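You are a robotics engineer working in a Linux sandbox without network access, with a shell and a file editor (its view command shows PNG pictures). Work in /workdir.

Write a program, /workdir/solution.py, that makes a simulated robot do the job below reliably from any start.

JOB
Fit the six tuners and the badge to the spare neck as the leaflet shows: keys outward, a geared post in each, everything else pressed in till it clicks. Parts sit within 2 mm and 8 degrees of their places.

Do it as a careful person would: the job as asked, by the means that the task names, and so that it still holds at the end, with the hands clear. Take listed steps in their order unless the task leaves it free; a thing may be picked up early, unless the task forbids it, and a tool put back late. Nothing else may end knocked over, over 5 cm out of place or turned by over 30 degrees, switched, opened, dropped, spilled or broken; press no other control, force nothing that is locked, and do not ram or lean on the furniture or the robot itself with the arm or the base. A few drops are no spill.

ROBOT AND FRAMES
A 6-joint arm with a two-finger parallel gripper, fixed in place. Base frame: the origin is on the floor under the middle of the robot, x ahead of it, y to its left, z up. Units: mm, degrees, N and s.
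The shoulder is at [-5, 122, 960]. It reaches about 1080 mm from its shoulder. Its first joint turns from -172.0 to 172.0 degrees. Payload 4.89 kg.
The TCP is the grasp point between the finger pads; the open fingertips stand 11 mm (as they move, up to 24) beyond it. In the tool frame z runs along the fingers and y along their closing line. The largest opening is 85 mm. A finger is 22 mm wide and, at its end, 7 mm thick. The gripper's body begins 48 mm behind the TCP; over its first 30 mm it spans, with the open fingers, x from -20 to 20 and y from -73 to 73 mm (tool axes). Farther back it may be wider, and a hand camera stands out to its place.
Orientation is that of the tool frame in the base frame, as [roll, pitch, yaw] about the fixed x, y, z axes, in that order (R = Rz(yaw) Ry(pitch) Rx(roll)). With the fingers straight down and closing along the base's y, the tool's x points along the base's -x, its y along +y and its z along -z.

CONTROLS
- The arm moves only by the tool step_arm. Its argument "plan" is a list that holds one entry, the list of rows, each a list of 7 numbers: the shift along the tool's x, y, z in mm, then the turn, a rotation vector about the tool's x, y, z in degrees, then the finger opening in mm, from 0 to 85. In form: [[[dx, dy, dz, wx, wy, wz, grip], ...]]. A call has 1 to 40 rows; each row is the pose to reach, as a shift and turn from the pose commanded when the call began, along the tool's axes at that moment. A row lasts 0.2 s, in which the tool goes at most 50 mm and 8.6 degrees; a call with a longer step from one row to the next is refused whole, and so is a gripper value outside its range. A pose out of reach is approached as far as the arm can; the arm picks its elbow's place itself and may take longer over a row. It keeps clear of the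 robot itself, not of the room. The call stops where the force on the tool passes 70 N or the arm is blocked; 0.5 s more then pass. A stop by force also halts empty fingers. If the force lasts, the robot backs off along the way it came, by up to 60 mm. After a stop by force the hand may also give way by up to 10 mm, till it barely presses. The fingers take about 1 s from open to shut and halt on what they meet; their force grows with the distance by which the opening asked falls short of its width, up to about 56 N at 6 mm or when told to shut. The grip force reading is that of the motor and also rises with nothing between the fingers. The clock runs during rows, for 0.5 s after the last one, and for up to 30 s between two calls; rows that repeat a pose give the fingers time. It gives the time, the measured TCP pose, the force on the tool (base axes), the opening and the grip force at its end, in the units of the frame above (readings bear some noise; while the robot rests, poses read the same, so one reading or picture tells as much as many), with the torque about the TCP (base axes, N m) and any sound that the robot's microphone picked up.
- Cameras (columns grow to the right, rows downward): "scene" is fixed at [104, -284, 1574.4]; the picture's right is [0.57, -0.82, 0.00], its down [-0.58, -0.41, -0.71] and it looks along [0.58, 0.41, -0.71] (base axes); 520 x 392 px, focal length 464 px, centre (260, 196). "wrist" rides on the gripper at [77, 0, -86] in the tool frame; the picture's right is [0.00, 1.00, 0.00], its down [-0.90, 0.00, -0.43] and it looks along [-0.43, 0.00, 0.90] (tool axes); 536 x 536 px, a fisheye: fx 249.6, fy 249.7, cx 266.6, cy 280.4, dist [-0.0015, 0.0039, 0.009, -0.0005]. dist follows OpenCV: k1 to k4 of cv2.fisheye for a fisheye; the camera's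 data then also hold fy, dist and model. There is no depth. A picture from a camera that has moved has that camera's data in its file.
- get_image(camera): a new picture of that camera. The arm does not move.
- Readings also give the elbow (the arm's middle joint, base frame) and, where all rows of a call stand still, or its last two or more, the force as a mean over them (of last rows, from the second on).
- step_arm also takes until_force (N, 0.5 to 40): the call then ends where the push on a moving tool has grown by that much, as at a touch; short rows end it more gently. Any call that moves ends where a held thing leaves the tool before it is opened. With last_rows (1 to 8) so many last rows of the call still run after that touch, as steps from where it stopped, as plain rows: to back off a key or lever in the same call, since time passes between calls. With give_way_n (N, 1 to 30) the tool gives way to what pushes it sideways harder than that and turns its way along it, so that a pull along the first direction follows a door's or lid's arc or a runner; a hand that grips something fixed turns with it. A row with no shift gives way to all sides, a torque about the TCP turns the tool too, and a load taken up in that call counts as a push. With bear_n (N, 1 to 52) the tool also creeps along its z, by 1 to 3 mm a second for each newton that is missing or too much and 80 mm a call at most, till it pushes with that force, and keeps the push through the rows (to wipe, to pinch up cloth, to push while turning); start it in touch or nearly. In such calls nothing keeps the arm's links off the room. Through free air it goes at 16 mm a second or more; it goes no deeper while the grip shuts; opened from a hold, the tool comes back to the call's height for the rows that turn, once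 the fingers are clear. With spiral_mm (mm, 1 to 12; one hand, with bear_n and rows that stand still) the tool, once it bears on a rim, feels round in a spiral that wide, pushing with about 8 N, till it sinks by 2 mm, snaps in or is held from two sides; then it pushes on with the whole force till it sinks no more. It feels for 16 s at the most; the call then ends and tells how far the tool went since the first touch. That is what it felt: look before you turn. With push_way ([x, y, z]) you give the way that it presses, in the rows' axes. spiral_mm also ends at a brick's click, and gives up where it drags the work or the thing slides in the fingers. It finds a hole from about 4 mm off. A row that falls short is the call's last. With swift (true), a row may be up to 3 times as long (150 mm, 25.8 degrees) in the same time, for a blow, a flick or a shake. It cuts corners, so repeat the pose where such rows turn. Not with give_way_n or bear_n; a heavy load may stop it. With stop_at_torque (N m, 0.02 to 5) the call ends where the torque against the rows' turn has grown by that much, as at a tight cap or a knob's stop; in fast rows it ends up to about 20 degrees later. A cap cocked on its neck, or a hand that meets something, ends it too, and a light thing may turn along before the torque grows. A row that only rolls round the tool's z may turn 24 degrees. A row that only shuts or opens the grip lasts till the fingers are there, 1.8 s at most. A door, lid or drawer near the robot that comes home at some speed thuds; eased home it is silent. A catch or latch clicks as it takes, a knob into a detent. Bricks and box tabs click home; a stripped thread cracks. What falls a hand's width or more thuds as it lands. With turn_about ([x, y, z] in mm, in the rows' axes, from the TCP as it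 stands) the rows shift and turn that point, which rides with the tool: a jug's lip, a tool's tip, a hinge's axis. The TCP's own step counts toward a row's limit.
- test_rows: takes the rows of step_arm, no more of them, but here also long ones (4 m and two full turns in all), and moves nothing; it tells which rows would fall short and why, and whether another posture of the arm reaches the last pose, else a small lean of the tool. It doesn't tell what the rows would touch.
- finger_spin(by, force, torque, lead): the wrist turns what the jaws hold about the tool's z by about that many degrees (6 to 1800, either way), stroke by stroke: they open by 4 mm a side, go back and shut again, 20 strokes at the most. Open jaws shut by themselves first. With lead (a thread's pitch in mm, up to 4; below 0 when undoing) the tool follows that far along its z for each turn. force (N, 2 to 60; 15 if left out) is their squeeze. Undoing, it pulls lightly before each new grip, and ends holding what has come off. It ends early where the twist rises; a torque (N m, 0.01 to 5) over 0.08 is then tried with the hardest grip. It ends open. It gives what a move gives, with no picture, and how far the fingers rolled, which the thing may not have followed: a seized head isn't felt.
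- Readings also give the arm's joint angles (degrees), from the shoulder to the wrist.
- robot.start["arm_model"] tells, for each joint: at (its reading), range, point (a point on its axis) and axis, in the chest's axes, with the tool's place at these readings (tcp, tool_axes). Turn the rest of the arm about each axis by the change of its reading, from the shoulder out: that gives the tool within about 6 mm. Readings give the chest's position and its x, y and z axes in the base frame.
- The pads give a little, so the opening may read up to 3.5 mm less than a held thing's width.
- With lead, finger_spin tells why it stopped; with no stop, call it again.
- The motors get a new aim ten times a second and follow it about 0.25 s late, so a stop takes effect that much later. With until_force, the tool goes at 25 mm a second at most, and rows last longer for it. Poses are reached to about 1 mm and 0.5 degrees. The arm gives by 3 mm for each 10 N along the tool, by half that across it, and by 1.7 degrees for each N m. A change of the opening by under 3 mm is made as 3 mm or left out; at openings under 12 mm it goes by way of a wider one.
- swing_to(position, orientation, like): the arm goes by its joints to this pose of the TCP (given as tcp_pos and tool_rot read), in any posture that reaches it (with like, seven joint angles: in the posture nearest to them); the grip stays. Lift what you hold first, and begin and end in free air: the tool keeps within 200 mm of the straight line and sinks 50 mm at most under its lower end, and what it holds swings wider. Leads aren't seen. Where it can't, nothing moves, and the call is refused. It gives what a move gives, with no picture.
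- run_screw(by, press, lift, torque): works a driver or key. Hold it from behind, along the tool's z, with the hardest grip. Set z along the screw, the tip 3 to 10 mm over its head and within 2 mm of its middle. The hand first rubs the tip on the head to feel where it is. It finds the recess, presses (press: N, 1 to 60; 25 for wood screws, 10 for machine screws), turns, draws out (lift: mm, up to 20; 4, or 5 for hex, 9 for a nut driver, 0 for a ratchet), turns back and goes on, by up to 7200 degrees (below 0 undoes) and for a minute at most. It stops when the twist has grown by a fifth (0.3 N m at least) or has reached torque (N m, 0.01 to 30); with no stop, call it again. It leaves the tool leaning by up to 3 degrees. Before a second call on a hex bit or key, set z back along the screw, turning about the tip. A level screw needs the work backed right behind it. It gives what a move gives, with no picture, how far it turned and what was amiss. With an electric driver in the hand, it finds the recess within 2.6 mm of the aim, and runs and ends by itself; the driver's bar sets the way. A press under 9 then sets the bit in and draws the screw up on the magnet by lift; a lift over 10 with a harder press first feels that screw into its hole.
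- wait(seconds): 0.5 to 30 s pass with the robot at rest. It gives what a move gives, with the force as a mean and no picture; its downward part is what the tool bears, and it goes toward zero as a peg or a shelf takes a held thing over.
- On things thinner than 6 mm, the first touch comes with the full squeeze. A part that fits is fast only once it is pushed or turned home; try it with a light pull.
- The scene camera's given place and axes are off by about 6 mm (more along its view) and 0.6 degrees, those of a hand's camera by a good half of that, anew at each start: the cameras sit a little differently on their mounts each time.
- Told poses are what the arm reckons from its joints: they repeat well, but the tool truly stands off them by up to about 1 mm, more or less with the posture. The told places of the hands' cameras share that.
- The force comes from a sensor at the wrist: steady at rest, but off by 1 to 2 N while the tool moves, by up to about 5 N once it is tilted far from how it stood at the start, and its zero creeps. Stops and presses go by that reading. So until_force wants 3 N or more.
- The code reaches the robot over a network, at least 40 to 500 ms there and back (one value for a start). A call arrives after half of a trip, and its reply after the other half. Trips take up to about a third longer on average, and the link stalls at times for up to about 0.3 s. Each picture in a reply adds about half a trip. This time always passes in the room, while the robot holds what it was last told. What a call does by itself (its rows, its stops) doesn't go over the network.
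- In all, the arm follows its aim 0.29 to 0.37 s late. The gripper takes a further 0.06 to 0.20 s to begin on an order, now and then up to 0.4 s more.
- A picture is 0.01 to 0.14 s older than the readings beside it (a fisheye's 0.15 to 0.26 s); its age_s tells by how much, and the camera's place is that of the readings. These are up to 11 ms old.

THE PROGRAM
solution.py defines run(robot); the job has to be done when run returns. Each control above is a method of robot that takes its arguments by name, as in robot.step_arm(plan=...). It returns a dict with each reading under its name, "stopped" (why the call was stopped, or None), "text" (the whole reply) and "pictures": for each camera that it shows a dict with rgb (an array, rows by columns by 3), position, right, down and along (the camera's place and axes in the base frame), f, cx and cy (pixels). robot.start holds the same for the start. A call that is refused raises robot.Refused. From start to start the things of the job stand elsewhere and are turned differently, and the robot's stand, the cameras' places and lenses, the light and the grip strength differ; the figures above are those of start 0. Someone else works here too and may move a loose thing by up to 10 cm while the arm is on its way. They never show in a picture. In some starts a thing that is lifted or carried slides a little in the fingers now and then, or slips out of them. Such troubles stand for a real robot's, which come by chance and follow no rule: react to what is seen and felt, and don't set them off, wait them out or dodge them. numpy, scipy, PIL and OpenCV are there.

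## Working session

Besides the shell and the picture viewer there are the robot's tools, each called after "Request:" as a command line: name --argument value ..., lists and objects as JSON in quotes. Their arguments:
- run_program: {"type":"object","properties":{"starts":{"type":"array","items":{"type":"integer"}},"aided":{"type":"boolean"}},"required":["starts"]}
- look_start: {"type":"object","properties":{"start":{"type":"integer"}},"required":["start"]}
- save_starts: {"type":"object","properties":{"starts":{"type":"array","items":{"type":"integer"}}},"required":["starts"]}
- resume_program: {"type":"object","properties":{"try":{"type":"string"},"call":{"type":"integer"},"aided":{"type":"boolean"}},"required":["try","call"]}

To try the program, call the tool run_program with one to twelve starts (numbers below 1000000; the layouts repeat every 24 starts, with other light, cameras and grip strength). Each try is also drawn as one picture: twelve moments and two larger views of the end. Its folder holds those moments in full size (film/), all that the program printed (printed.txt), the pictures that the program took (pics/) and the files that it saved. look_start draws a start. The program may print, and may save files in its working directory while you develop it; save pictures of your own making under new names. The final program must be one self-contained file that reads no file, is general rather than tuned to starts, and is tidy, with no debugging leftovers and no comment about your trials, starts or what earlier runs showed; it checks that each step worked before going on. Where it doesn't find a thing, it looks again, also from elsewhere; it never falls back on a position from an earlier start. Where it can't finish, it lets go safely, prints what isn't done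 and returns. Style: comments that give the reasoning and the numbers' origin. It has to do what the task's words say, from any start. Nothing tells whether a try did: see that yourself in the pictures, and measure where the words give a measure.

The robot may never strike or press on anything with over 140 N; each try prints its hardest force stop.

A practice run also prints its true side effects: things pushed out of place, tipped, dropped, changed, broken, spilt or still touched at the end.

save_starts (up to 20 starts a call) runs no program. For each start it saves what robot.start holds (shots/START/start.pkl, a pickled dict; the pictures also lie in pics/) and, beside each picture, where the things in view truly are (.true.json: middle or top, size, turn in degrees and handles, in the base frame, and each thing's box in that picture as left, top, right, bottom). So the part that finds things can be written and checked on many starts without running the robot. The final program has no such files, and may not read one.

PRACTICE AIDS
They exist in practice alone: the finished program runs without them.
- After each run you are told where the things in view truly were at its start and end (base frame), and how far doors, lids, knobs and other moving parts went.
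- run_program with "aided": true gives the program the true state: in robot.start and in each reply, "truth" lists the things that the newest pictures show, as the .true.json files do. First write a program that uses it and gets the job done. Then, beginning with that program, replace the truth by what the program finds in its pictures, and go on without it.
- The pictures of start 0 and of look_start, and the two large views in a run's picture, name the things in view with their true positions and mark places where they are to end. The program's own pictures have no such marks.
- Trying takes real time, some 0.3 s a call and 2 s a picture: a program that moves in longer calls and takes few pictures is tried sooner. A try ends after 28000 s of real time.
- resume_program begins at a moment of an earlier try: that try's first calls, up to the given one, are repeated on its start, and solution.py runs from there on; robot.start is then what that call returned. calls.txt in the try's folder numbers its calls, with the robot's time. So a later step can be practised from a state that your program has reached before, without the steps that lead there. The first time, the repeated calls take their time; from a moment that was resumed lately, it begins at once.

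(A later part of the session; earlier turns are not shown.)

```bash
cd /workdir && cat src/75_worker.py src/80_job.py
```

```text
# ---------------------------------------------------------------- the hand's work

class Setback(Exception):
    """A step did not work out. The job goes on once the hand is free and has looked again."""


def between_pads(kind, frame):
    """A part's frame in the tool's, once the flat pads have centred its round wall."""
    centre = np.mean(kind.wall[1:]) * EZ
    axes = swing(frame[:3, 2], frame[:3, 2] * (1, 0, 1)) @ frame[:3, :3]
    return pose(carry(frame, centre) * (1, 0, 1) - axes @ centre, axes)


class Worker:
    """Looking, taking and putting. Each step checks its outcome and raises Setback if it is wrong."""

    def __init__(self, arm, bench):
        self.arm, self.bench, self.planner = arm, bench, Planner(arm, bench)
        self.load = None  # the part in the hand, in the tool's frame
        self.lost = []    # parts that have gone astray, each where it was last known

    def check_load(self):
        if self.load and abs(self.arm.width - 2 * self.load.shape.wall[0]) > 2.5:
            raise Setback(f"the {self.load.shape.name} is not in the fingers as it should be")

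    def move(self, *goals):
        stopped = self.arm.move(*goals)
        self.check_load()
        if stopped:
            raise Setback(stopped)

    def feel(self, *goals, force=5, pace=2.0):
        """Creep through the goals until something is touched. Returns how far it fell short.

        At 2 mm a row the arm's lag lets it run on by 3 mm, which it yields under 10 N.
        """
        self.arm.move(*goals, pace=pace, until_force=force)
        self.check_load()
        return np.linalg.norm(self.arm.tool[:3, 3] - goals[-1][:3, 3])

    def press(self, force, rows=None, **options):
        """Bear straight down."""
        way = self.arm.aim[:3, :3].T @ -EZ
        self.arm.send([self.arm.aim] * 5 if rows is None else rows, bear_n=force, push_way=way.tolist(), **options)
        self.check_load()

    def travel(self, goal):
        stops = self.planner.route(goal, self.load)
        if stops is None:
            raise Setback("there is no clear way")
        self.move(*stops)

    def back_off(self):
        """From wherever a step ended, get the hand to a safe height. It keeps only a part that it holds well."""
        if self.load and abs(self.arm.width - 2 * self.load.shape.wall[0]) > 2.5:
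            self.lost.append(self.let_go())
        if self.planner.aloft(self.arm.aim, self.load)[2, 3] > self.arm.aim[2, 3] + 3:
            back = self.arm.aim if self.load else self.arm.aim @ pose(-APPROACH * EZ)
            self.arm.move(back, self.planner.aloft(back, self.load), pace=10)

    def look_at(self, point, distance=72, bearings=(-110, 0, 110)):
        """Views of the point, one along each bearing, as far as they can be had.

        A disc that is seen from one side only looks the same as one tilted the other way.
        """
        views = []
        for bearing in bearings:
            goal = self.planner.outlook(point, distance, bearing, [view.eye for view in views])
            stops = None if goal is None else self.planner.route(goal)
            if stops:
                self.move(*stops)
                if self.arm.opening < 85:
                    self.arm.grip(85)
                views.append(self.arm.look())
        return views

    def take(self, thing, pick):
        """Grip a loose part with the tool at pick, and lift it."""
        kind, width = thing.shape, wall_pinch(thing.shape).width
        grip = inverse(thing.frame) @ pick
        back = pick @ pose(-APPROACH * EZ)
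        self.arm.grip(width + GAPE)
        self.travel(self.planner.aloft(back))
        self.move(back)
        # A last look from this posture cancels the arm's own error, and shows if the part has been moved.
        # One view cannot tell the height, so that is kept.
        score, frame = refine(kind, thing.frame, [self.arm.look()], hiders=self.bench.hiders(thing.middle),
                              slack=(2, 2, 0.02, 0.02, 0.02, 3))
        if score < 0.4 * thing.score:
            raise Setback(f"the {kind.name} is no longer where it was")
        if self.feel(frame @ grip @ pose(-APPROACH / 2 * EZ), frame @ grip) > 3:
            raise Setback(f"the fingers met something on their way to the {kind.name}")
        self.arm.grip(0)
        self.bench.loose.remove(thing)
        self.load = Thing(kind, between_pads(kind, inverse(self.arm.tool) @ frame), thing.score)
        self.check_load()
        free = shifted(self.arm.aim, self.planner.way_out(thing) + 2 * EZ)
        if self.feel(free, self.planner.aloft(free, self.load), force=20, pace=5) > 5:
            self.lost.append(self.let_go())
            raise Setback(f"the {kind.name} is caught on something")

    def regard_load(self):
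        """Measure how the part sits in the fingers, as it may have slid.

        Only shifts across the line of sight show. The pads let it turn about their closing line and its own axis.
        """
        kind, frame = self.load.shape, self.load.frame
        view, tool = self.arm.look(), self.arm.tool
        sight = unit((self.load.middle - self.arm.mount[:3, 3]) * (1, 0, 1))
        axes = block_diag(*(tool[:3, :3] @ np.array([np.cross(EY, way), EY, way]).T for way in (sight, frame[:3, 2])))
        score, found = refine(kind, tool @ frame, [view], slack=(3, 0.1, 0.05, 0.1, 0.3, 5), axes=axes)
        self.load = Thing(kind, between_pads(kind, inverse(tool) @ found), score)

    def short_of(self, target):
        """How far the load is over this frame."""
        return (self.arm.tool @ self.load.frame - target)[2, 3]

    def lower(self, target):
        """Bring the load over the target frame, and down until it is there or touches."""
        over = shifted(target, EZ * (self.load.shape.lead + 6))
        self.travel(self.planner.aloft(over @ inverse(self.load.frame), self.load))
        self.regard_load()
        self.feel(over @ inverse(self.load.frame), target @ inverse(self.load.frame))

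    def let_go(self):
        """Open the fingers. Returns the part where it was let go."""
        thing = Thing(self.load.shape, self.arm.tool @ self.load.frame, self.load.score)
        self.load = None
        self.arm.grip(max(wall_pinch(thing.shape).width, self.arm.width) + GAPE)
        return thing

    def insert(self, target, force, within):
        """Get the load into its hole, to within so many mm of the target frame, feeling round for it if need be."""
        for spiral in (3, 5):
            snaps = self.arm.snaps
            self.lower(target)
            if self.short_of(target) > 3 or self.load.shape is not POST:
                self.press(force, spiral_mm=spiral)
            if self.arm.snaps > snaps or self.short_of(target) < within:
                return
            self.back_off()
        raise Setback(f"the {self.load.shape.name} does not go in")

    def set_aside(self, target):
        """Lay the load on the bench, or stand a post in the rack."""
        if self.load.shape is POST and self.planner.height(target, POST) > 3:
            self.insert(target, 10, 26)
        else:
            self.lower(target)
        self.bench.loose.append(self.let_go())
        self.back_off()

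    def tamp(self, kind, seat):
        """Press a part home with the shut fingertips, as a grip slides before a stiff fit gives."""
        touch = self.planner.tamping(carry(seat, EZ * kind.bounds[1, 2]))
        if touch is None:
            raise Setback(f"there is no room to press the {kind.name} home")
        self.arm.grip(0)
        self.travel(self.planner.aloft(shifted(touch, 10 * EZ)))
        self.feel(touch)
        snaps = self.arm.snaps
        # The fits take up to 45 N.
        self.press(52)
        self.back_off()
        if self.arm.snaps == snaps:
            raise Setback(f"the {kind.name} does not click")


# ---------------------------------------------------------------- the job

def locate(arm):
    """Find the neck and calibrate the hand's camera on it. Returns (the neck's frame, the views taken)."""
    def look_from(neck, eye, yaw=0, tilt=0):
        goal = neck @ tool_pose((0, 0, 0), yaw, tilt)
        goal[:3, 3] = carry(neck, eye) - goal[:3, :3] @ arm.mount[:3, 3]
        if not arm.linkage.solve(goal)[1]:
            return []
        stopped = arm.move(goal)
        if stopped:
            raise Setback(stopped)
        return [arm.look()]

    # The neck's contrast is 0.45 or more; the red carpet reaches 0.25.
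    contrast, neck = find_neck([View(picture) for picture in arm.robot.start["pictures"].values()])
    for along in (60, -40, 160):
        if contrast < 0.3:
            neck = flat_pose(*(arm.linkage.base + (700, along, 0))[:2], BENCH_HEIGHT)
        contrast, neck = find_neck(look_from(neck, (-120, along, 320)) or [arm.look()])
        if contrast < 0.3:
            continue
        views = []
        for yaw, tilt, height in ((0, 0, 210), (60, 22, 175), (75, 0, 195), (140, 0, 195), (0, -12, 220),
                                  (-140, 0, 195), (-75, 0, 195), (-60, 22, 175), (0, 25, 165)):
            views += look_from(neck, turn(EZ * yaw) @ (-45 - 1.5 * tilt, 0, height) - 15 * EY, yaw, tilt)
        holes = max((find_holes(neck, view, 60) for view in views[:3]), key=lambda found: found[0])[1]
        solution = calibrate(views, flat_pose(*holes[:3, 3], yaw_of(holes)), arm.mount)
        if solution:
            neck, arm.mount = solution
            return neck, views
    raise Setback("the neck was not found")


class Job:
    def __init__(self, arm, neck):
        self.arm, self.bench = arm, Bench(neck)
        self.worker = Worker(arm, self.bench)
        self.planner = self.worker.planner
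        self.tried = []  # where parts have been tried so far

    def sweep(self, points):
        """One view of each of these points of the bench that lies in the open."""
        return [view for point in points[self.bench.free(points)] for view in self.worker.look_at(point, 135, [0])]

    def survey(self, views=(), kinds=KINDS, thorough=False):
        """Look the whole bench over, in rows close enough for every place to show in several views."""
        views, ys = list(views), np.arange(-330, 500, 135)
        for rows in ([(-65, ys[::-1]), (-195, ys)], [(65, ys[::-1]), (180, ys)]):
            for x, row in rows:
                views += self.sweep(carry(self.bench.frame, lattice([x], row, [0])))
            # The far rows pass near the leaflet, so it is looked for before them too.
            self.bench.find_fixtures(views)
        self.bench.find_parts(views, kinds, thorough=thorough)

    def search_for(self, thing):
        """Look for a part, lying any way, within 130 mm of where it was: it may have been moved by 100."""
        bench = self.bench
        x, y, _ = carry(inverse(bench.frame), thing.middle)
        spots = carry(bench.frame, lattice([x - 70, x + 70], [y - 100, y, y + 100], [0]))
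        views = self.worker.look_at(carry(bench.frame, (x, y, 20)), 90, (-110, 110)) + self.sweep(spots)
        bench.find_parts(views, [thing.shape], thing.middle, 130, thorough=True)

    def inspect(self, thing):
        """Look closely from three sides. Returns the part as it really lies."""
        self.tried.append(thing.middle)
        found = self.bench.identify(thing, self.worker.look_at(thing.top))
        self.bench.loose.remove(thing)
        self.bench.admit([found])
        if found.shape is not thing.shape or found not in self.bench.loose:
            self.worker.lost.append(thing)
            raise Setback(f"there is no {thing.shape.name} where one was expected")
        return found

    def choose(self, kind):
        """The clearest loose part of this kind, those that have been tried in vain last."""
        if not any(thing.shape is kind for thing in self.bench.loose):
            self.survey(kinds=[kind], thorough=True)
        things = [thing for thing in self.bench.loose if thing.shape is kind]
        if not things:
            raise Setback(f"no {kind.name} is to be seen")
        return min(things, key=lambda thing: sum(np.linalg.norm(thing.middle - place) < 10 for place in self.tried)
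                   - thing.score)

    def plan_aside(self, thing):
        plans = (self.planner.grasp(thing, targets, 35) for targets in self.planner.rests(thing.shape))
        return next((plan for plan in plans if plan.cost < np.inf), Plan())

    def take(self, thing, plan):
        if plan.cost == np.inf:
            raise Setback(f"there is no room to grip the {thing.shape.name}")
        self.planner.failed.append(plan.pick)
        self.worker.take(thing, plan.pick)
        self.planner.failed.pop()

    def move_aside(self, thing, plan):
        self.take(thing, plan)
        self.worker.set_aside(plan.target)

    def seat_load(self, seat, target):
        """Put the part in the hand into its seat, and see it home."""
        worker, kind, snaps = self.worker, self.worker.load.shape, self.arm.snaps
        # A post drops home once its shaft is well in the bore. A click is due 2 mm short of the seat;
        # 30 N is what a grip can push without sliding.
        worker.insert(target, *((10, 17) if kind is POST else (30, 3.5)))
        thing = worker.let_go()
        worker.back_off()
        if self.arm.snaps > snaps:
            self.bench.fitted.append(Thing(kind, seat))
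        elif not (self.finish(kind, seat, [self.arm.look()]) or self.finish(kind, seat, worker.look_at(Thing(kind, seat).top))):
            worker.lost.append(thing)
            raise Setback(f"the {kind.name} is not in its seat")

    def finish(self, kind, seat, views):
        """If the views show a part in the seat, press it home where it needs that. Returns whether they do."""
        if not self.bench.shows_seated(kind, seat, views):
            return False
        if kind is not POST:
            self.worker.tamp(kind, seat)
        self.bench.fitted.append(Thing(kind, seat))
        return True

    def bring(self, thing, seat, detour):
        """Fit the part, or, if that is harder by more than the detour's cost, set it aside for a better grip."""
        # The fingers are wider than the cup, so they let a post go with its gear just over the rim.
        plan = self.planner.grasp(thing, [shifted(seat, EZ * 10.5 * (thing.shape is POST))])
        aside = self.plan_aside(thing) if plan.cost > detour + 5 else Plan()
        if aside.cost + detour < plan.cost:
            self.move_aside(thing, aside)
        else:
            self.take(thing, plan)
            self.seat_load(seat, plan.target)

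    def tidy_up(self, attempt):
        """After a setback: free the hand, and look for what has gone astray."""
        worker = self.worker
        if worker.load:
            rests = list(self.planner.rests(worker.load.shape))[attempt % 2:]
            plans = (self.planner.placing(worker.load, targets, 35) for targets in rests)
            plan = next((plan for plan in plans if plan.cost < np.inf), None)
            if plan is None:
                raise Setback(f"there is no place for the {worker.load.shape.name}")
            worker.set_aside(plan.target)
        while worker.lost:
            thing = worker.lost.pop()
            if self.bench.missing(thing.shape) > 0:
                self.search_for(thing)

    def persist(self, step, done, tries):
        """Repeat a step until it is done, recovering from setbacks. Returns whether it got done."""
        for attempt in range(tries):
            try:
                self.tidy_up(attempt)
                if not done():
                    step(attempt)
                if done():
                    return True
            except Setback as setback:
                print(f"Setback: {setback}.")
                self.worker.back_off()
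        return False

    def covered(self):
        """The loose parts that would be hard to grip under the fitted keys."""
        bench, fitted = self.bench, self.bench.fitted
        bench.fitted = [Thing(kind, bench.frame @ seat) for kind in (TREBLE, BASS) for seat in seats(kind)]
        near = [thing for thing in bench.loose
                if min(tuner.distance(np.r_[thing.middle[:2], tuner.middle[2]]) for tuner in bench.fitted) < 35]
        things = [thing for thing in near if self.plan_aside(thing).cost > 12]
        bench.fitted = fitted
        return things

    def clear_head(self):
        def step(_):
            thing = self.inspect(min(self.covered(), key=lambda thing: self.plan_aside(thing).cost))
            self.move_aside(thing, self.plan_aside(thing))

        self.persist(step, lambda: not self.covered(), 6)

    def fit(self, kind, seat):
        def step(attempt):
            if not (attempt and self.finish(kind, seat, self.worker.look_at(Thing(kind, seat).top))):
                self.bring(self.inspect(self.choose(kind)), seat, 10 + 3 * attempt)

        count = len(self.bench.fitted)
        if not self.persist(step, lambda: len(self.bench.fitted) > count, 12):
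            raise Setback(f"a {kind.name} could not be fitted")

    def do(self, views):
        self.survey(views)
        self.clear_head()
        for kind in KINDS:
            for seat in seats(kind):
                self.fit(kind, self.bench.frame @ seat)


def run(robot):
    arm = Arm(robot)
    neck, views = locate(arm)
    job = Job(arm, neck)
    job.do(views)
```

```bash
cd /workdir && cat dev.py dev_drop.py t_b.py t_c.py ed.py lib.py
```

```text
# ======== DEV ONLY
import pickle, time, traceback
_log = open('dev.log', 'w'); _pics = []; _t0 = time.time(); _S = {'neck': np.eye(4), 'depth': 0}
np.set_printoptions(precision=1, suppress=True, linewidth=200)
def _p(*a): print('%4.0f' % (time.time() - _t0), ' ' * _S['depth'], *a, file=_log, flush=True)
def _f(x):
    if isinstance(x, Thing):
        f = inverse(_S['neck']) @ x.frame
        return f"<{getattr(x.shape, 'name', '?')} {carry(f, x.shape.middle)} tilt {angle(f[:3, 2], EZ):.0f} key {np.degrees(np.arctan2(f[1, 1], f[0, 1])):.0f} s{x.score:.2f}>"
    if isinstance(x, Plan):
        return f"<plan {x.cost:.1f}" + (f" tilt {angle(x.pick[:3, 2], -EZ):.0f}" if x.pick is not None else '') + '>'
    if isinstance(x, Kind): return x.name
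    if isinstance(x, np.ndarray) and x.shape == (4, 4): return f"@{(inverse(_S['neck']) @ x)[:3, 3]}"
    if isinstance(x, np.ndarray) and x.shape == (3,): return f"{carry(inverse(_S['neck']), x)}"
    if isinstance(x, float): return '%.2f' % x
    if isinstance(x, (list, tuple, np.ndarray)): return f'[{len(x)}]'
    return str(x)[:40]
def _wrap(cls, name, before=True, after=True):
    fn = getattr(cls, name)
    def w(self, *a, **k):
        if before: _p('>' + name, *map(_f, a))
        _S['depth'] += 1
        try: r = fn(self, *a, **k)
        except Exception as e:
            _S['depth'] -= 1; _p('!' + name, repr(e)[:150]); raise
        _S['depth'] -= 1
        if after and r is not None: _p('<' + name, _f(r))
        return r
    setattr(cls, name, w)
for _n in 'survey search_for move_aside fit'.split(): _wrap(Job, _n)
for _n in 'tamp set_aside'.split(): _wrap(Worker, _n)
for _n in 'inspect bring'.split(): _wrap(Job, _n, False)
_wrap(Worker, 'let_go', False)
for _n in 'grasp placing'.split(): _wrap(Planner, _n, False)
def _dev():
    send, look, init, regard, find_parts = Arm.send, Arm.look, Job.__init__, Worker.regard_load, Bench.find_parts
    def send_(self, tools, **o):
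        r = send(self, tools, **o); d = self.reading; _S['calls'] = _S.get('calls', 0) + 1
        if 'bear_n' in o or r or 'heard' in d['text']:
            extra = [l for l in d['text'].splitlines() if l.startswith('heard')]
            _p(f"send#{_S['calls']} t{d['time_s']}", {k: v for k, v in o.items() if k != 'push_way'}, _f(self.tool), 'off', self.tool[:3, 3] - tools[-1][:3, 3], 'tilt %.0f' % angle(self.tool[:3, 2], -EZ), 'F', d.get('mean force', d['force']), 'w', d['grip_width'], extra, (r or '').split(': ', 1)[-1][:45])
        return r
    def look_(self):
        r = self.robot.get_image(camera='wrist'); pic = r['pictures']['wrist']; _S['calls'] = _S.get('calls', 0) + 1
        _S['truth'] = r.get('truth'); _S['all'] = _S.get('all', []) + [r.get('truth')]; v = View(pic, self.tool @ self.mount, self.tool, self.width); v.index = len(_pics)
        _pics.append((pic, self.tool, self.width, r.get('truth')))
        return v
    def init_(self, arm, neck):
        _S['neck'] = neck; _S['job'] = self; _p('neck', neck[:3, 3], yaw_of(neck), 'mount', arm.mount[:3, 3]); init(self, arm, neck)
    def regard_(self):
        a = self.load; regard(self); b = self.load; d = inverse(a.frame) @ b.frame
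        _S.setdefault('held', []).append((len(_pics) - 1, KINDS.index(a.shape), a.frame, b.frame))
        tr = [t for t in _S['truth'] or [] if np.linalg.norm(t['centre'] - carry(self.arm.tool, b.middle)) < 15]
        _p(f'regard pic{len(_pics) - 1} s{b.score:.2f} moved', b.middle - a.middle, a.frame[:3, :3] @ turn_of(d[:3, :3]), 'lean %.0f' % angle(b.frame[:3, 2], -EZ),
           *[f"truth-est {self.arm.tool[:3, :3].T @ (t['centre'] - carry(self.arm.tool, b.middle))} tilt {t.get('tilt')} vs {angle((self.arm.tool @ b.frame)[:3, 2], EZ):.0f}" for t in tr])
    def find_parts_(self, *a, **k):
        find_parts(self, *a, **k)
        for kind in a[1]: _p('found', *[_f(t).replace(kind.name, kind.name[:2]) for t in self.loose if t.shape is kind])
    Arm.send, Arm.look, Job.__init__, Worker.regard_load, Bench.find_parts = send_, look_, init_, regard_, find_parts_
    seated = Bench.shows_seated
    def seated_(self, kind, seat, views):
        r = seated(self, kind, seat, views); _S.setdefault('seated', []).append(([v.index for v in views], KINDS.index(kind), seat, r)); _p('seated', [v.index for v in views], r); return r
    Bench.shows_seated = seated_
    global refine
    refine0 = refine
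    def refine_(shape, frame, views, *a, **k):
        r = refine0(shape, frame, views, *a, **k)
        import sys
        if sys._getframe(1).f_code.co_name == 'take':
            _p(f'lastlook pic{views[0].index} s{r[0]:.2f} moved', carry(r[1], shape.middle) - carry(frame, shape.middle), turn_of(r[1][:3, :3] @ frame[:3, :3].T))
            _S.setdefault('last', []).append((views[0].index, KINDS.index(shape), frame, r[1]))
        return r
    refine = refine_
_dev()
_run = run
def run(robot):
    try: _run(robot)
    except Exception: traceback.print_exc(file=_log); print(traceback.format_exc()[-400:])
    _p('end'); j = _S.get('job')
    pickle.dump(dict(pics=_pics, neck=_S['neck'], mount=j and j.arm.mount, held=_S.get('held'), seated=_S.get('seated'), last=_S.get('last'),
                     fixtures=j and [(list(Bench.USUAL).index(k), t.frame) for k, t in j.bench.fixtures.items()]), open('dev.pkl', 'wb'))

def _run(robot):
    arm = Arm(robot); neck, views = locate(arm); job = Job(arm, neck); job.survey(views); w = job.worker; B = job.bench
    rng = np.random.default_rng(int(neck[0, 3] * 10)); drops = []
    order = [t for kind, n in ((POST, 6), (CAP, 6), (TREBLE, 2), (BASS, 2), (BADGE, 1)) for t in [t for t in B.loose if t.shape is kind][:n]]
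    spots = [s for s in carry(B.frame, lattice([-120, -80, 90, 60], np.arange(-120, 480, 75), [0])) if B.free(s) and min(so.distance(s + 30 * EZ) for so in B.solids()[1:]) > 14]
    rng.shuffle(spots); _p('spots', len(spots))
    for k, t in enumerate(order):
        try:
            plan = job.planner.grasp(t, [shifted(B.frame @ flat_pose(-130, 30, 0, a), 150 * EZ) for a in (0, 90, 180, 270)])
            if plan.cost > 14: continue
            job.take(t, plan)
            spot = spots[k % len(spots)]
            goal = tool_pose(spot, rng.uniform(-60, 60), rng.choice([0, 0, 10, 20, 30]))
            goal = job.planner.aloft(goal, w.load); w.travel(goal)
            low = shifted(goal, -rng.uniform(0, 35) * EZ)
            if job.planner.room(low[None], 50, B.solids(), 10)[0] > 3: w.feel(low, pace=5)
            th = Thing(t.shape, arm.tool @ w.load.frame); w.load = None; arm.grip(50); w.back_off()
            _p('dropped', _f(th)); drops.append((KINDS.index(t.shape), th.frame))
        except Setback as e:
            _p('setback', e)
            if w.load: w.let_go()
            w.back_off()
    a = len(_pics); B.loose = []
    ys = np.arange(-330, 500, 135)
    for x, row in [(-65, ys[::-1]), (-195, ys), (65, ys[::-1]), (180, ys)]: job.sweep(carry(B.frame, lattice([x], row, [0])))
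    b = len(_pics); T = []
    for p in _pics[a:b]:
        for t in p[3] or []:
            if any(n in t['name'] for n in ('post', 'cap', 'tuner', 'badge')) and not any(u['name'] == t['name'] and np.linalg.norm(np.subtract(u['centre'], t['centre'])) < 5 for u in T): T.append(t)
    close = []
    for t in T:
        c = np.array(t['centre']); _p(t['name'], _f(c), t.get('tilt'))
        if c[2] < 700: continue
        try: close.append((t, [v.index for v in w.look_at(c + 8 * EZ)]))
        except Setback as e: w.back_off()
    pickle.dump(dict(sweep=(a, b), close=close, drops=drops), open('drop.pkl', 'wb'))
from lib import *
r=sys.argv[1]; D=load(r); P=pickle.load(open(f'runs/{r}/drop.pkl','rb')); B=bench_of(D)
B.loose=[Thing(KINDS[k],f,s) for k,f,s in pickle.load(open(f'/tmp/close_{r}.pkl','rb'))]; J=job_of(int(r[-1]),B); Pl=J.planner
for x in list(B.loose):
    k=x.shape; J.bench.fitted=[] if k.keyed else [Thing(kind, B.frame @ seat) for kind in (TREBLE, BASS) for seat in seats(kind)]
    keep=J.bench.loose; J.bench.loose=[t for t in keep if t is not x and t.shape is k][:2]+[x]; o=show(B,x); t0=time.time()
    for n in range(5):
        p=Pl.fitting(x,B.frame@seats(k)[0]); a=Pl.setting_aside(x,p.cost-10); a.cost+=10
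        d=Pl.dragging(x) if min(p.cost,a.cost)>35 else Plan(); d.cost+=(25 if not(k is POST and x.frame[2,2]>.9) else 60)+max(angle(x.frame[:3,2],EZ)-22,0)/3
        b=min((p,a,d),key=lambda z:z.cost)
        if b.cost==np.inf: o+=' STUCK'; break
        if b is not d: w=Pl.way_out(x,b.pick,b.width); o+=f" out{(B.frame[:3,:3].T@w[1]).round()}" if np.linalg.norm(w[1])>4 else ''
        o+=f" {'fit' if b is p else 'aside' if b is a else 'drag'}(%.0f w%d t%.0f)"%(b.cost,b.width,angle(b.pick[:3,2],-EZ))
        if b is p: break
        y=Thing(k,b.target)
        if b is a: y=Thing(k,shifted(b.target,-EZ*min(Pl.height(b.target,k),8)))
        J.bench.loose[-1]=x=y; o+=f'->{carry(inverse(B.frame),x.middle).round()[:2]} {angle(x.frame[:3,2],EZ):.0f}'
    J.bench.loose=keep; print(o,'%.0fs'%(time.time()-t0),flush=True)
from lib import *
for r,pos in (('013_start1',(-51.9,-73.6)),('013_start1',(59.7,-41.7)),('013_start4',(71.9,13))):
    D=load(r); B=bench_of(D); L=[Thing(KINDS[k],f,s) for k,f,s in pickle.load(open(f'/tmp/close_{r}.pkl','rb'))]
    x=min(L,key=lambda t:np.linalg.norm(carry(inverse(B.frame),t.middle)[:2]-pos)); B.loose=[x]; J=job_of(int(r[-1]),B); self=J.planner; thing=x
    J.bench.fitted=[Thing(kind, B.frame @ seat) for kind in (TREBLE, BASS) for seat in seats(kind)]
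    solids = self.bench.solids(but=[thing]); points = carry(thing.frame, thing.shape.surface)
    tops = points[thing.distance(points - 2.5 * EZ) < -1.5]; tops = tops[np.argsort(-tops[:, 2])]; tops = tops[np.unique(np.rint(tops[:, :2] / 6), axis=0, return_index=True)[1]]
    print(show(B,x),len(tops)); 
    A=lattice(np.arange(0, 360, 15), [0, 12, 24, 36, -12, -24,-36,48])
    stances = np.array([tool_pose((0, 0, 0), yaw, tilt) @ pose((-11 * np.sign(tilt), 0, -fingertip(0))) for yaw, tilt in A])
    for top in tops:
        T=shifted(stances,top); e=self.effort(T,0,35); r0=self.room(T,0,solids,7); c=self.crowded(T,e,0,solids); r1=self.room(T@pose(-30*EZ),0,solids,7)
        print(carry(inverse(B.frame),top),np.isfinite(e).sum(),'room %.1f'%r0.max(),A[r0.argmax()],'with back %.1f'%np.minimum(r0,r1).max(),'crowded %.1f'%c.min())
def sub(fn,a,b,n=1):
    fn='/workdir/src/'+fn if '/' not in fn and fn[0].isdigit() else fn
    s=open(fn).read(); assert s.count(a)>=1,(fn,a)
    assert n==0 or s.count(a)==n,(fn,a,s.count(a))
    open(fn,'w').write(s.replace(a,b))
def between(fn,a,b,new):
    """replace from the start of a up to (not including) b; b=None: to the end"""
    fn='/workdir/src/'+fn if '/' not in fn and fn[0].isdigit() else fn
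    s=open(fn).read(); assert s.count(a)==1,(fn,a,s.count(a)); i=s.index(a); j=len(s) if b is None else s.index(b,i+1)
    open(fn,'w').write(s[:i]+new+s[j:])
import glob,pickle,time,json,sys
for _f in sorted(glob.glob('/workdir/src/*.py')): exec(compile(open(_f).read(),_f,'exec'))
np.set_printoptions(precision=1,suppress=True,linewidth=170)
def mont(ims,fn,nc):
    ims=list(ims)
    while len(ims)%nc: ims.append(ims[0]*0)
    cv2.imwrite(fn,np.ascontiguousarray(np.vstack([np.hstack(ims[i:i+nc]) for i in range(0,len(ims),nc)])[...,::-1]))
def label(im,t):
    im=np.ascontiguousarray(im); cv2.putText(im,str(t),(4,16),0,.5,(0,0,0),3); cv2.putText(im,str(t),(4,16),0,.5,(255,255,255),1); return im
def plane(v,F,a,b,res,grid=None):
    """picture on the xy plane of frame F; columns: a range along x, rows: b range along y"""
    G=lattice(np.arange(*b,res),np.arange(*a,res),[0])[:,[1,0,2]].reshape(len(np.arange(*b,res)),-1,3)
    im=sample(v.rgb,v.project(carry(F,G)))
    if grid:
        for x in np.arange(np.ceil(a[0]/grid)*grid,a[1],grid): im[::3,int((x-a[0])/res)]=(0,255,0) if x==0 else 255
        for y in np.arange(np.ceil(b[0]/grid)*grid,b[1],grid): im[int((y-b[0])/res),::3]=(0,255,0) if y==0 else 255
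    return im
def survey(s,kinds=('sur','cal','high')):
    M,F,fn=pickle.load(open('/workdir/MF.pkl','rb'))[s]; L=pickle.load(open('/workdir/'+fn,'rb'))
    tr={}
    for x in L:
        for t in x[4] or []: tr[(t['name'],tuple(np.round(np.array(t['centre'])/6)))]=t
    T=[]
    for t in tr.values():
        if not any(u['name']==t['name'] and np.linalg.norm(np.subtract(u['centre'],t['centre']))<5 for u in T): T.append(t)
    return F,[View(p,T_@M,T_,w) for n,p,T_,w,_ in L if n in kinds],T
def mosaic(V,F,a,b,z,res,grid=None,power=6):
    G=lattice(np.arange(*b,res),np.arange(*a,res),[z])[:,[1,0,2]].reshape(len(np.arange(*b,res)),-1,3); X=carry(F,G); S=0;W=1e-30
    for v in V:
        uv=v.project(X); w=sample(v.usable,uv)*(100/np.linalg.norm(X-v.eye,axis=2))**power; S=S+w[...,None]*sample(v.rgb,uv); W=W+w
    im=np.uint8(255*(S/W[...,None]/255)**.7)
    if grid:
        for x in np.arange(np.ceil(a[0]/grid)*grid,a[1],grid): im[::4,int((x-a[0])/res)]=(0,255,0) if x==0 else 255
        for y in np.arange(np.ceil(b[0]/grid)*grid,b[1],grid): im[int((y-b[0])/res),::4]=(0,255,0) if y==0 else 255
    return im
def crop(v,X,mm=45,sz=240,things=(),gamma=.7):
    uv=v.project(X); h=mm*250/np.linalg.norm(v.eye-X); k=sz/(2*h)
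    im=cv2.warpAffine(np.uint8(255*(v.rgb/255)**gamma),np.array([[k,0,sz/2-k*uv[0]],[0,k,sz/2-k*uv[1]]]),(sz,sz),flags=cv2.INTER_CUBIC)
    for t in things:
        for q in (v.project(carry(t.frame,t.shape.outline(carry(inverse(t.frame),v.eye))[0]))-uv)*k+sz/2: cv2.circle(im,(int(round(q[0])),int(round(q[1]))),0,(0,255,255),-1)
    return im
def bench(s):
    F,V,T=survey(s,('sur','cal')); B=Bench(shifted(F,[0,0,-49])); B.fixtures={sh:Thing(sh,f) for sh,f in zip(B.USUAL,pickle.load(open('/workdir/FX.pkl','rb'))[s])}
    B.loose=[Thing(KINDS[k],f,c) for k,f,c in pickle.load(open(f'/tmp/loose{s}.pkl','rb'))]
    return B,V,T
def load(run):
    D=pickle.load(open(glob.glob(f'/workdir/runs/{run}/dev.pkl')[0],'rb')); D['V']=[View(p,T@D['mount'],T,w) for p,T,w,_ in D['pics']]; return D
def heldpics(D,sel=None,sz=200,over=True):
    ims=[]
    for i,k,a,b in D['held']:
        if sel is None or sel(i,KINDS[k]):
            v=D['V'][i]; t=Thing(KINDS[k],v.tool@b); ims.append(label(crop(v,t.middle,32 if k<3 else 22,sz,[t] if over else []),i))
    return ims
def bench_of(D):
    B=Bench(D['neck']); B.fixtures={list(B.USUAL)[k]:Thing(list(B.USUAL)[k],f) for k,f in D['fixtures']}; return B
def show(B,x):
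    f=inverse(B.frame)@x.frame
    return f"<{x.shape.name} {carry(f,x.shape.middle)} tilt {angle(f[:3,2],EZ):.0f} key {np.degrees(np.arctan2(f[1,1],f[0,1])):.0f} s{x.score:.2f}>"
class FakeRobot:
    def __init__(s,n): s.start=pickle.load(open(f'/workdir/shots/{n}/start.pkl','rb'))
def job_of(n,B):
    arm=Arm(FakeRobot(n)); J=Job(arm,B.frame); J.bench.fixtures,J.bench.loose=B.fixtures,B.loose; return J
```

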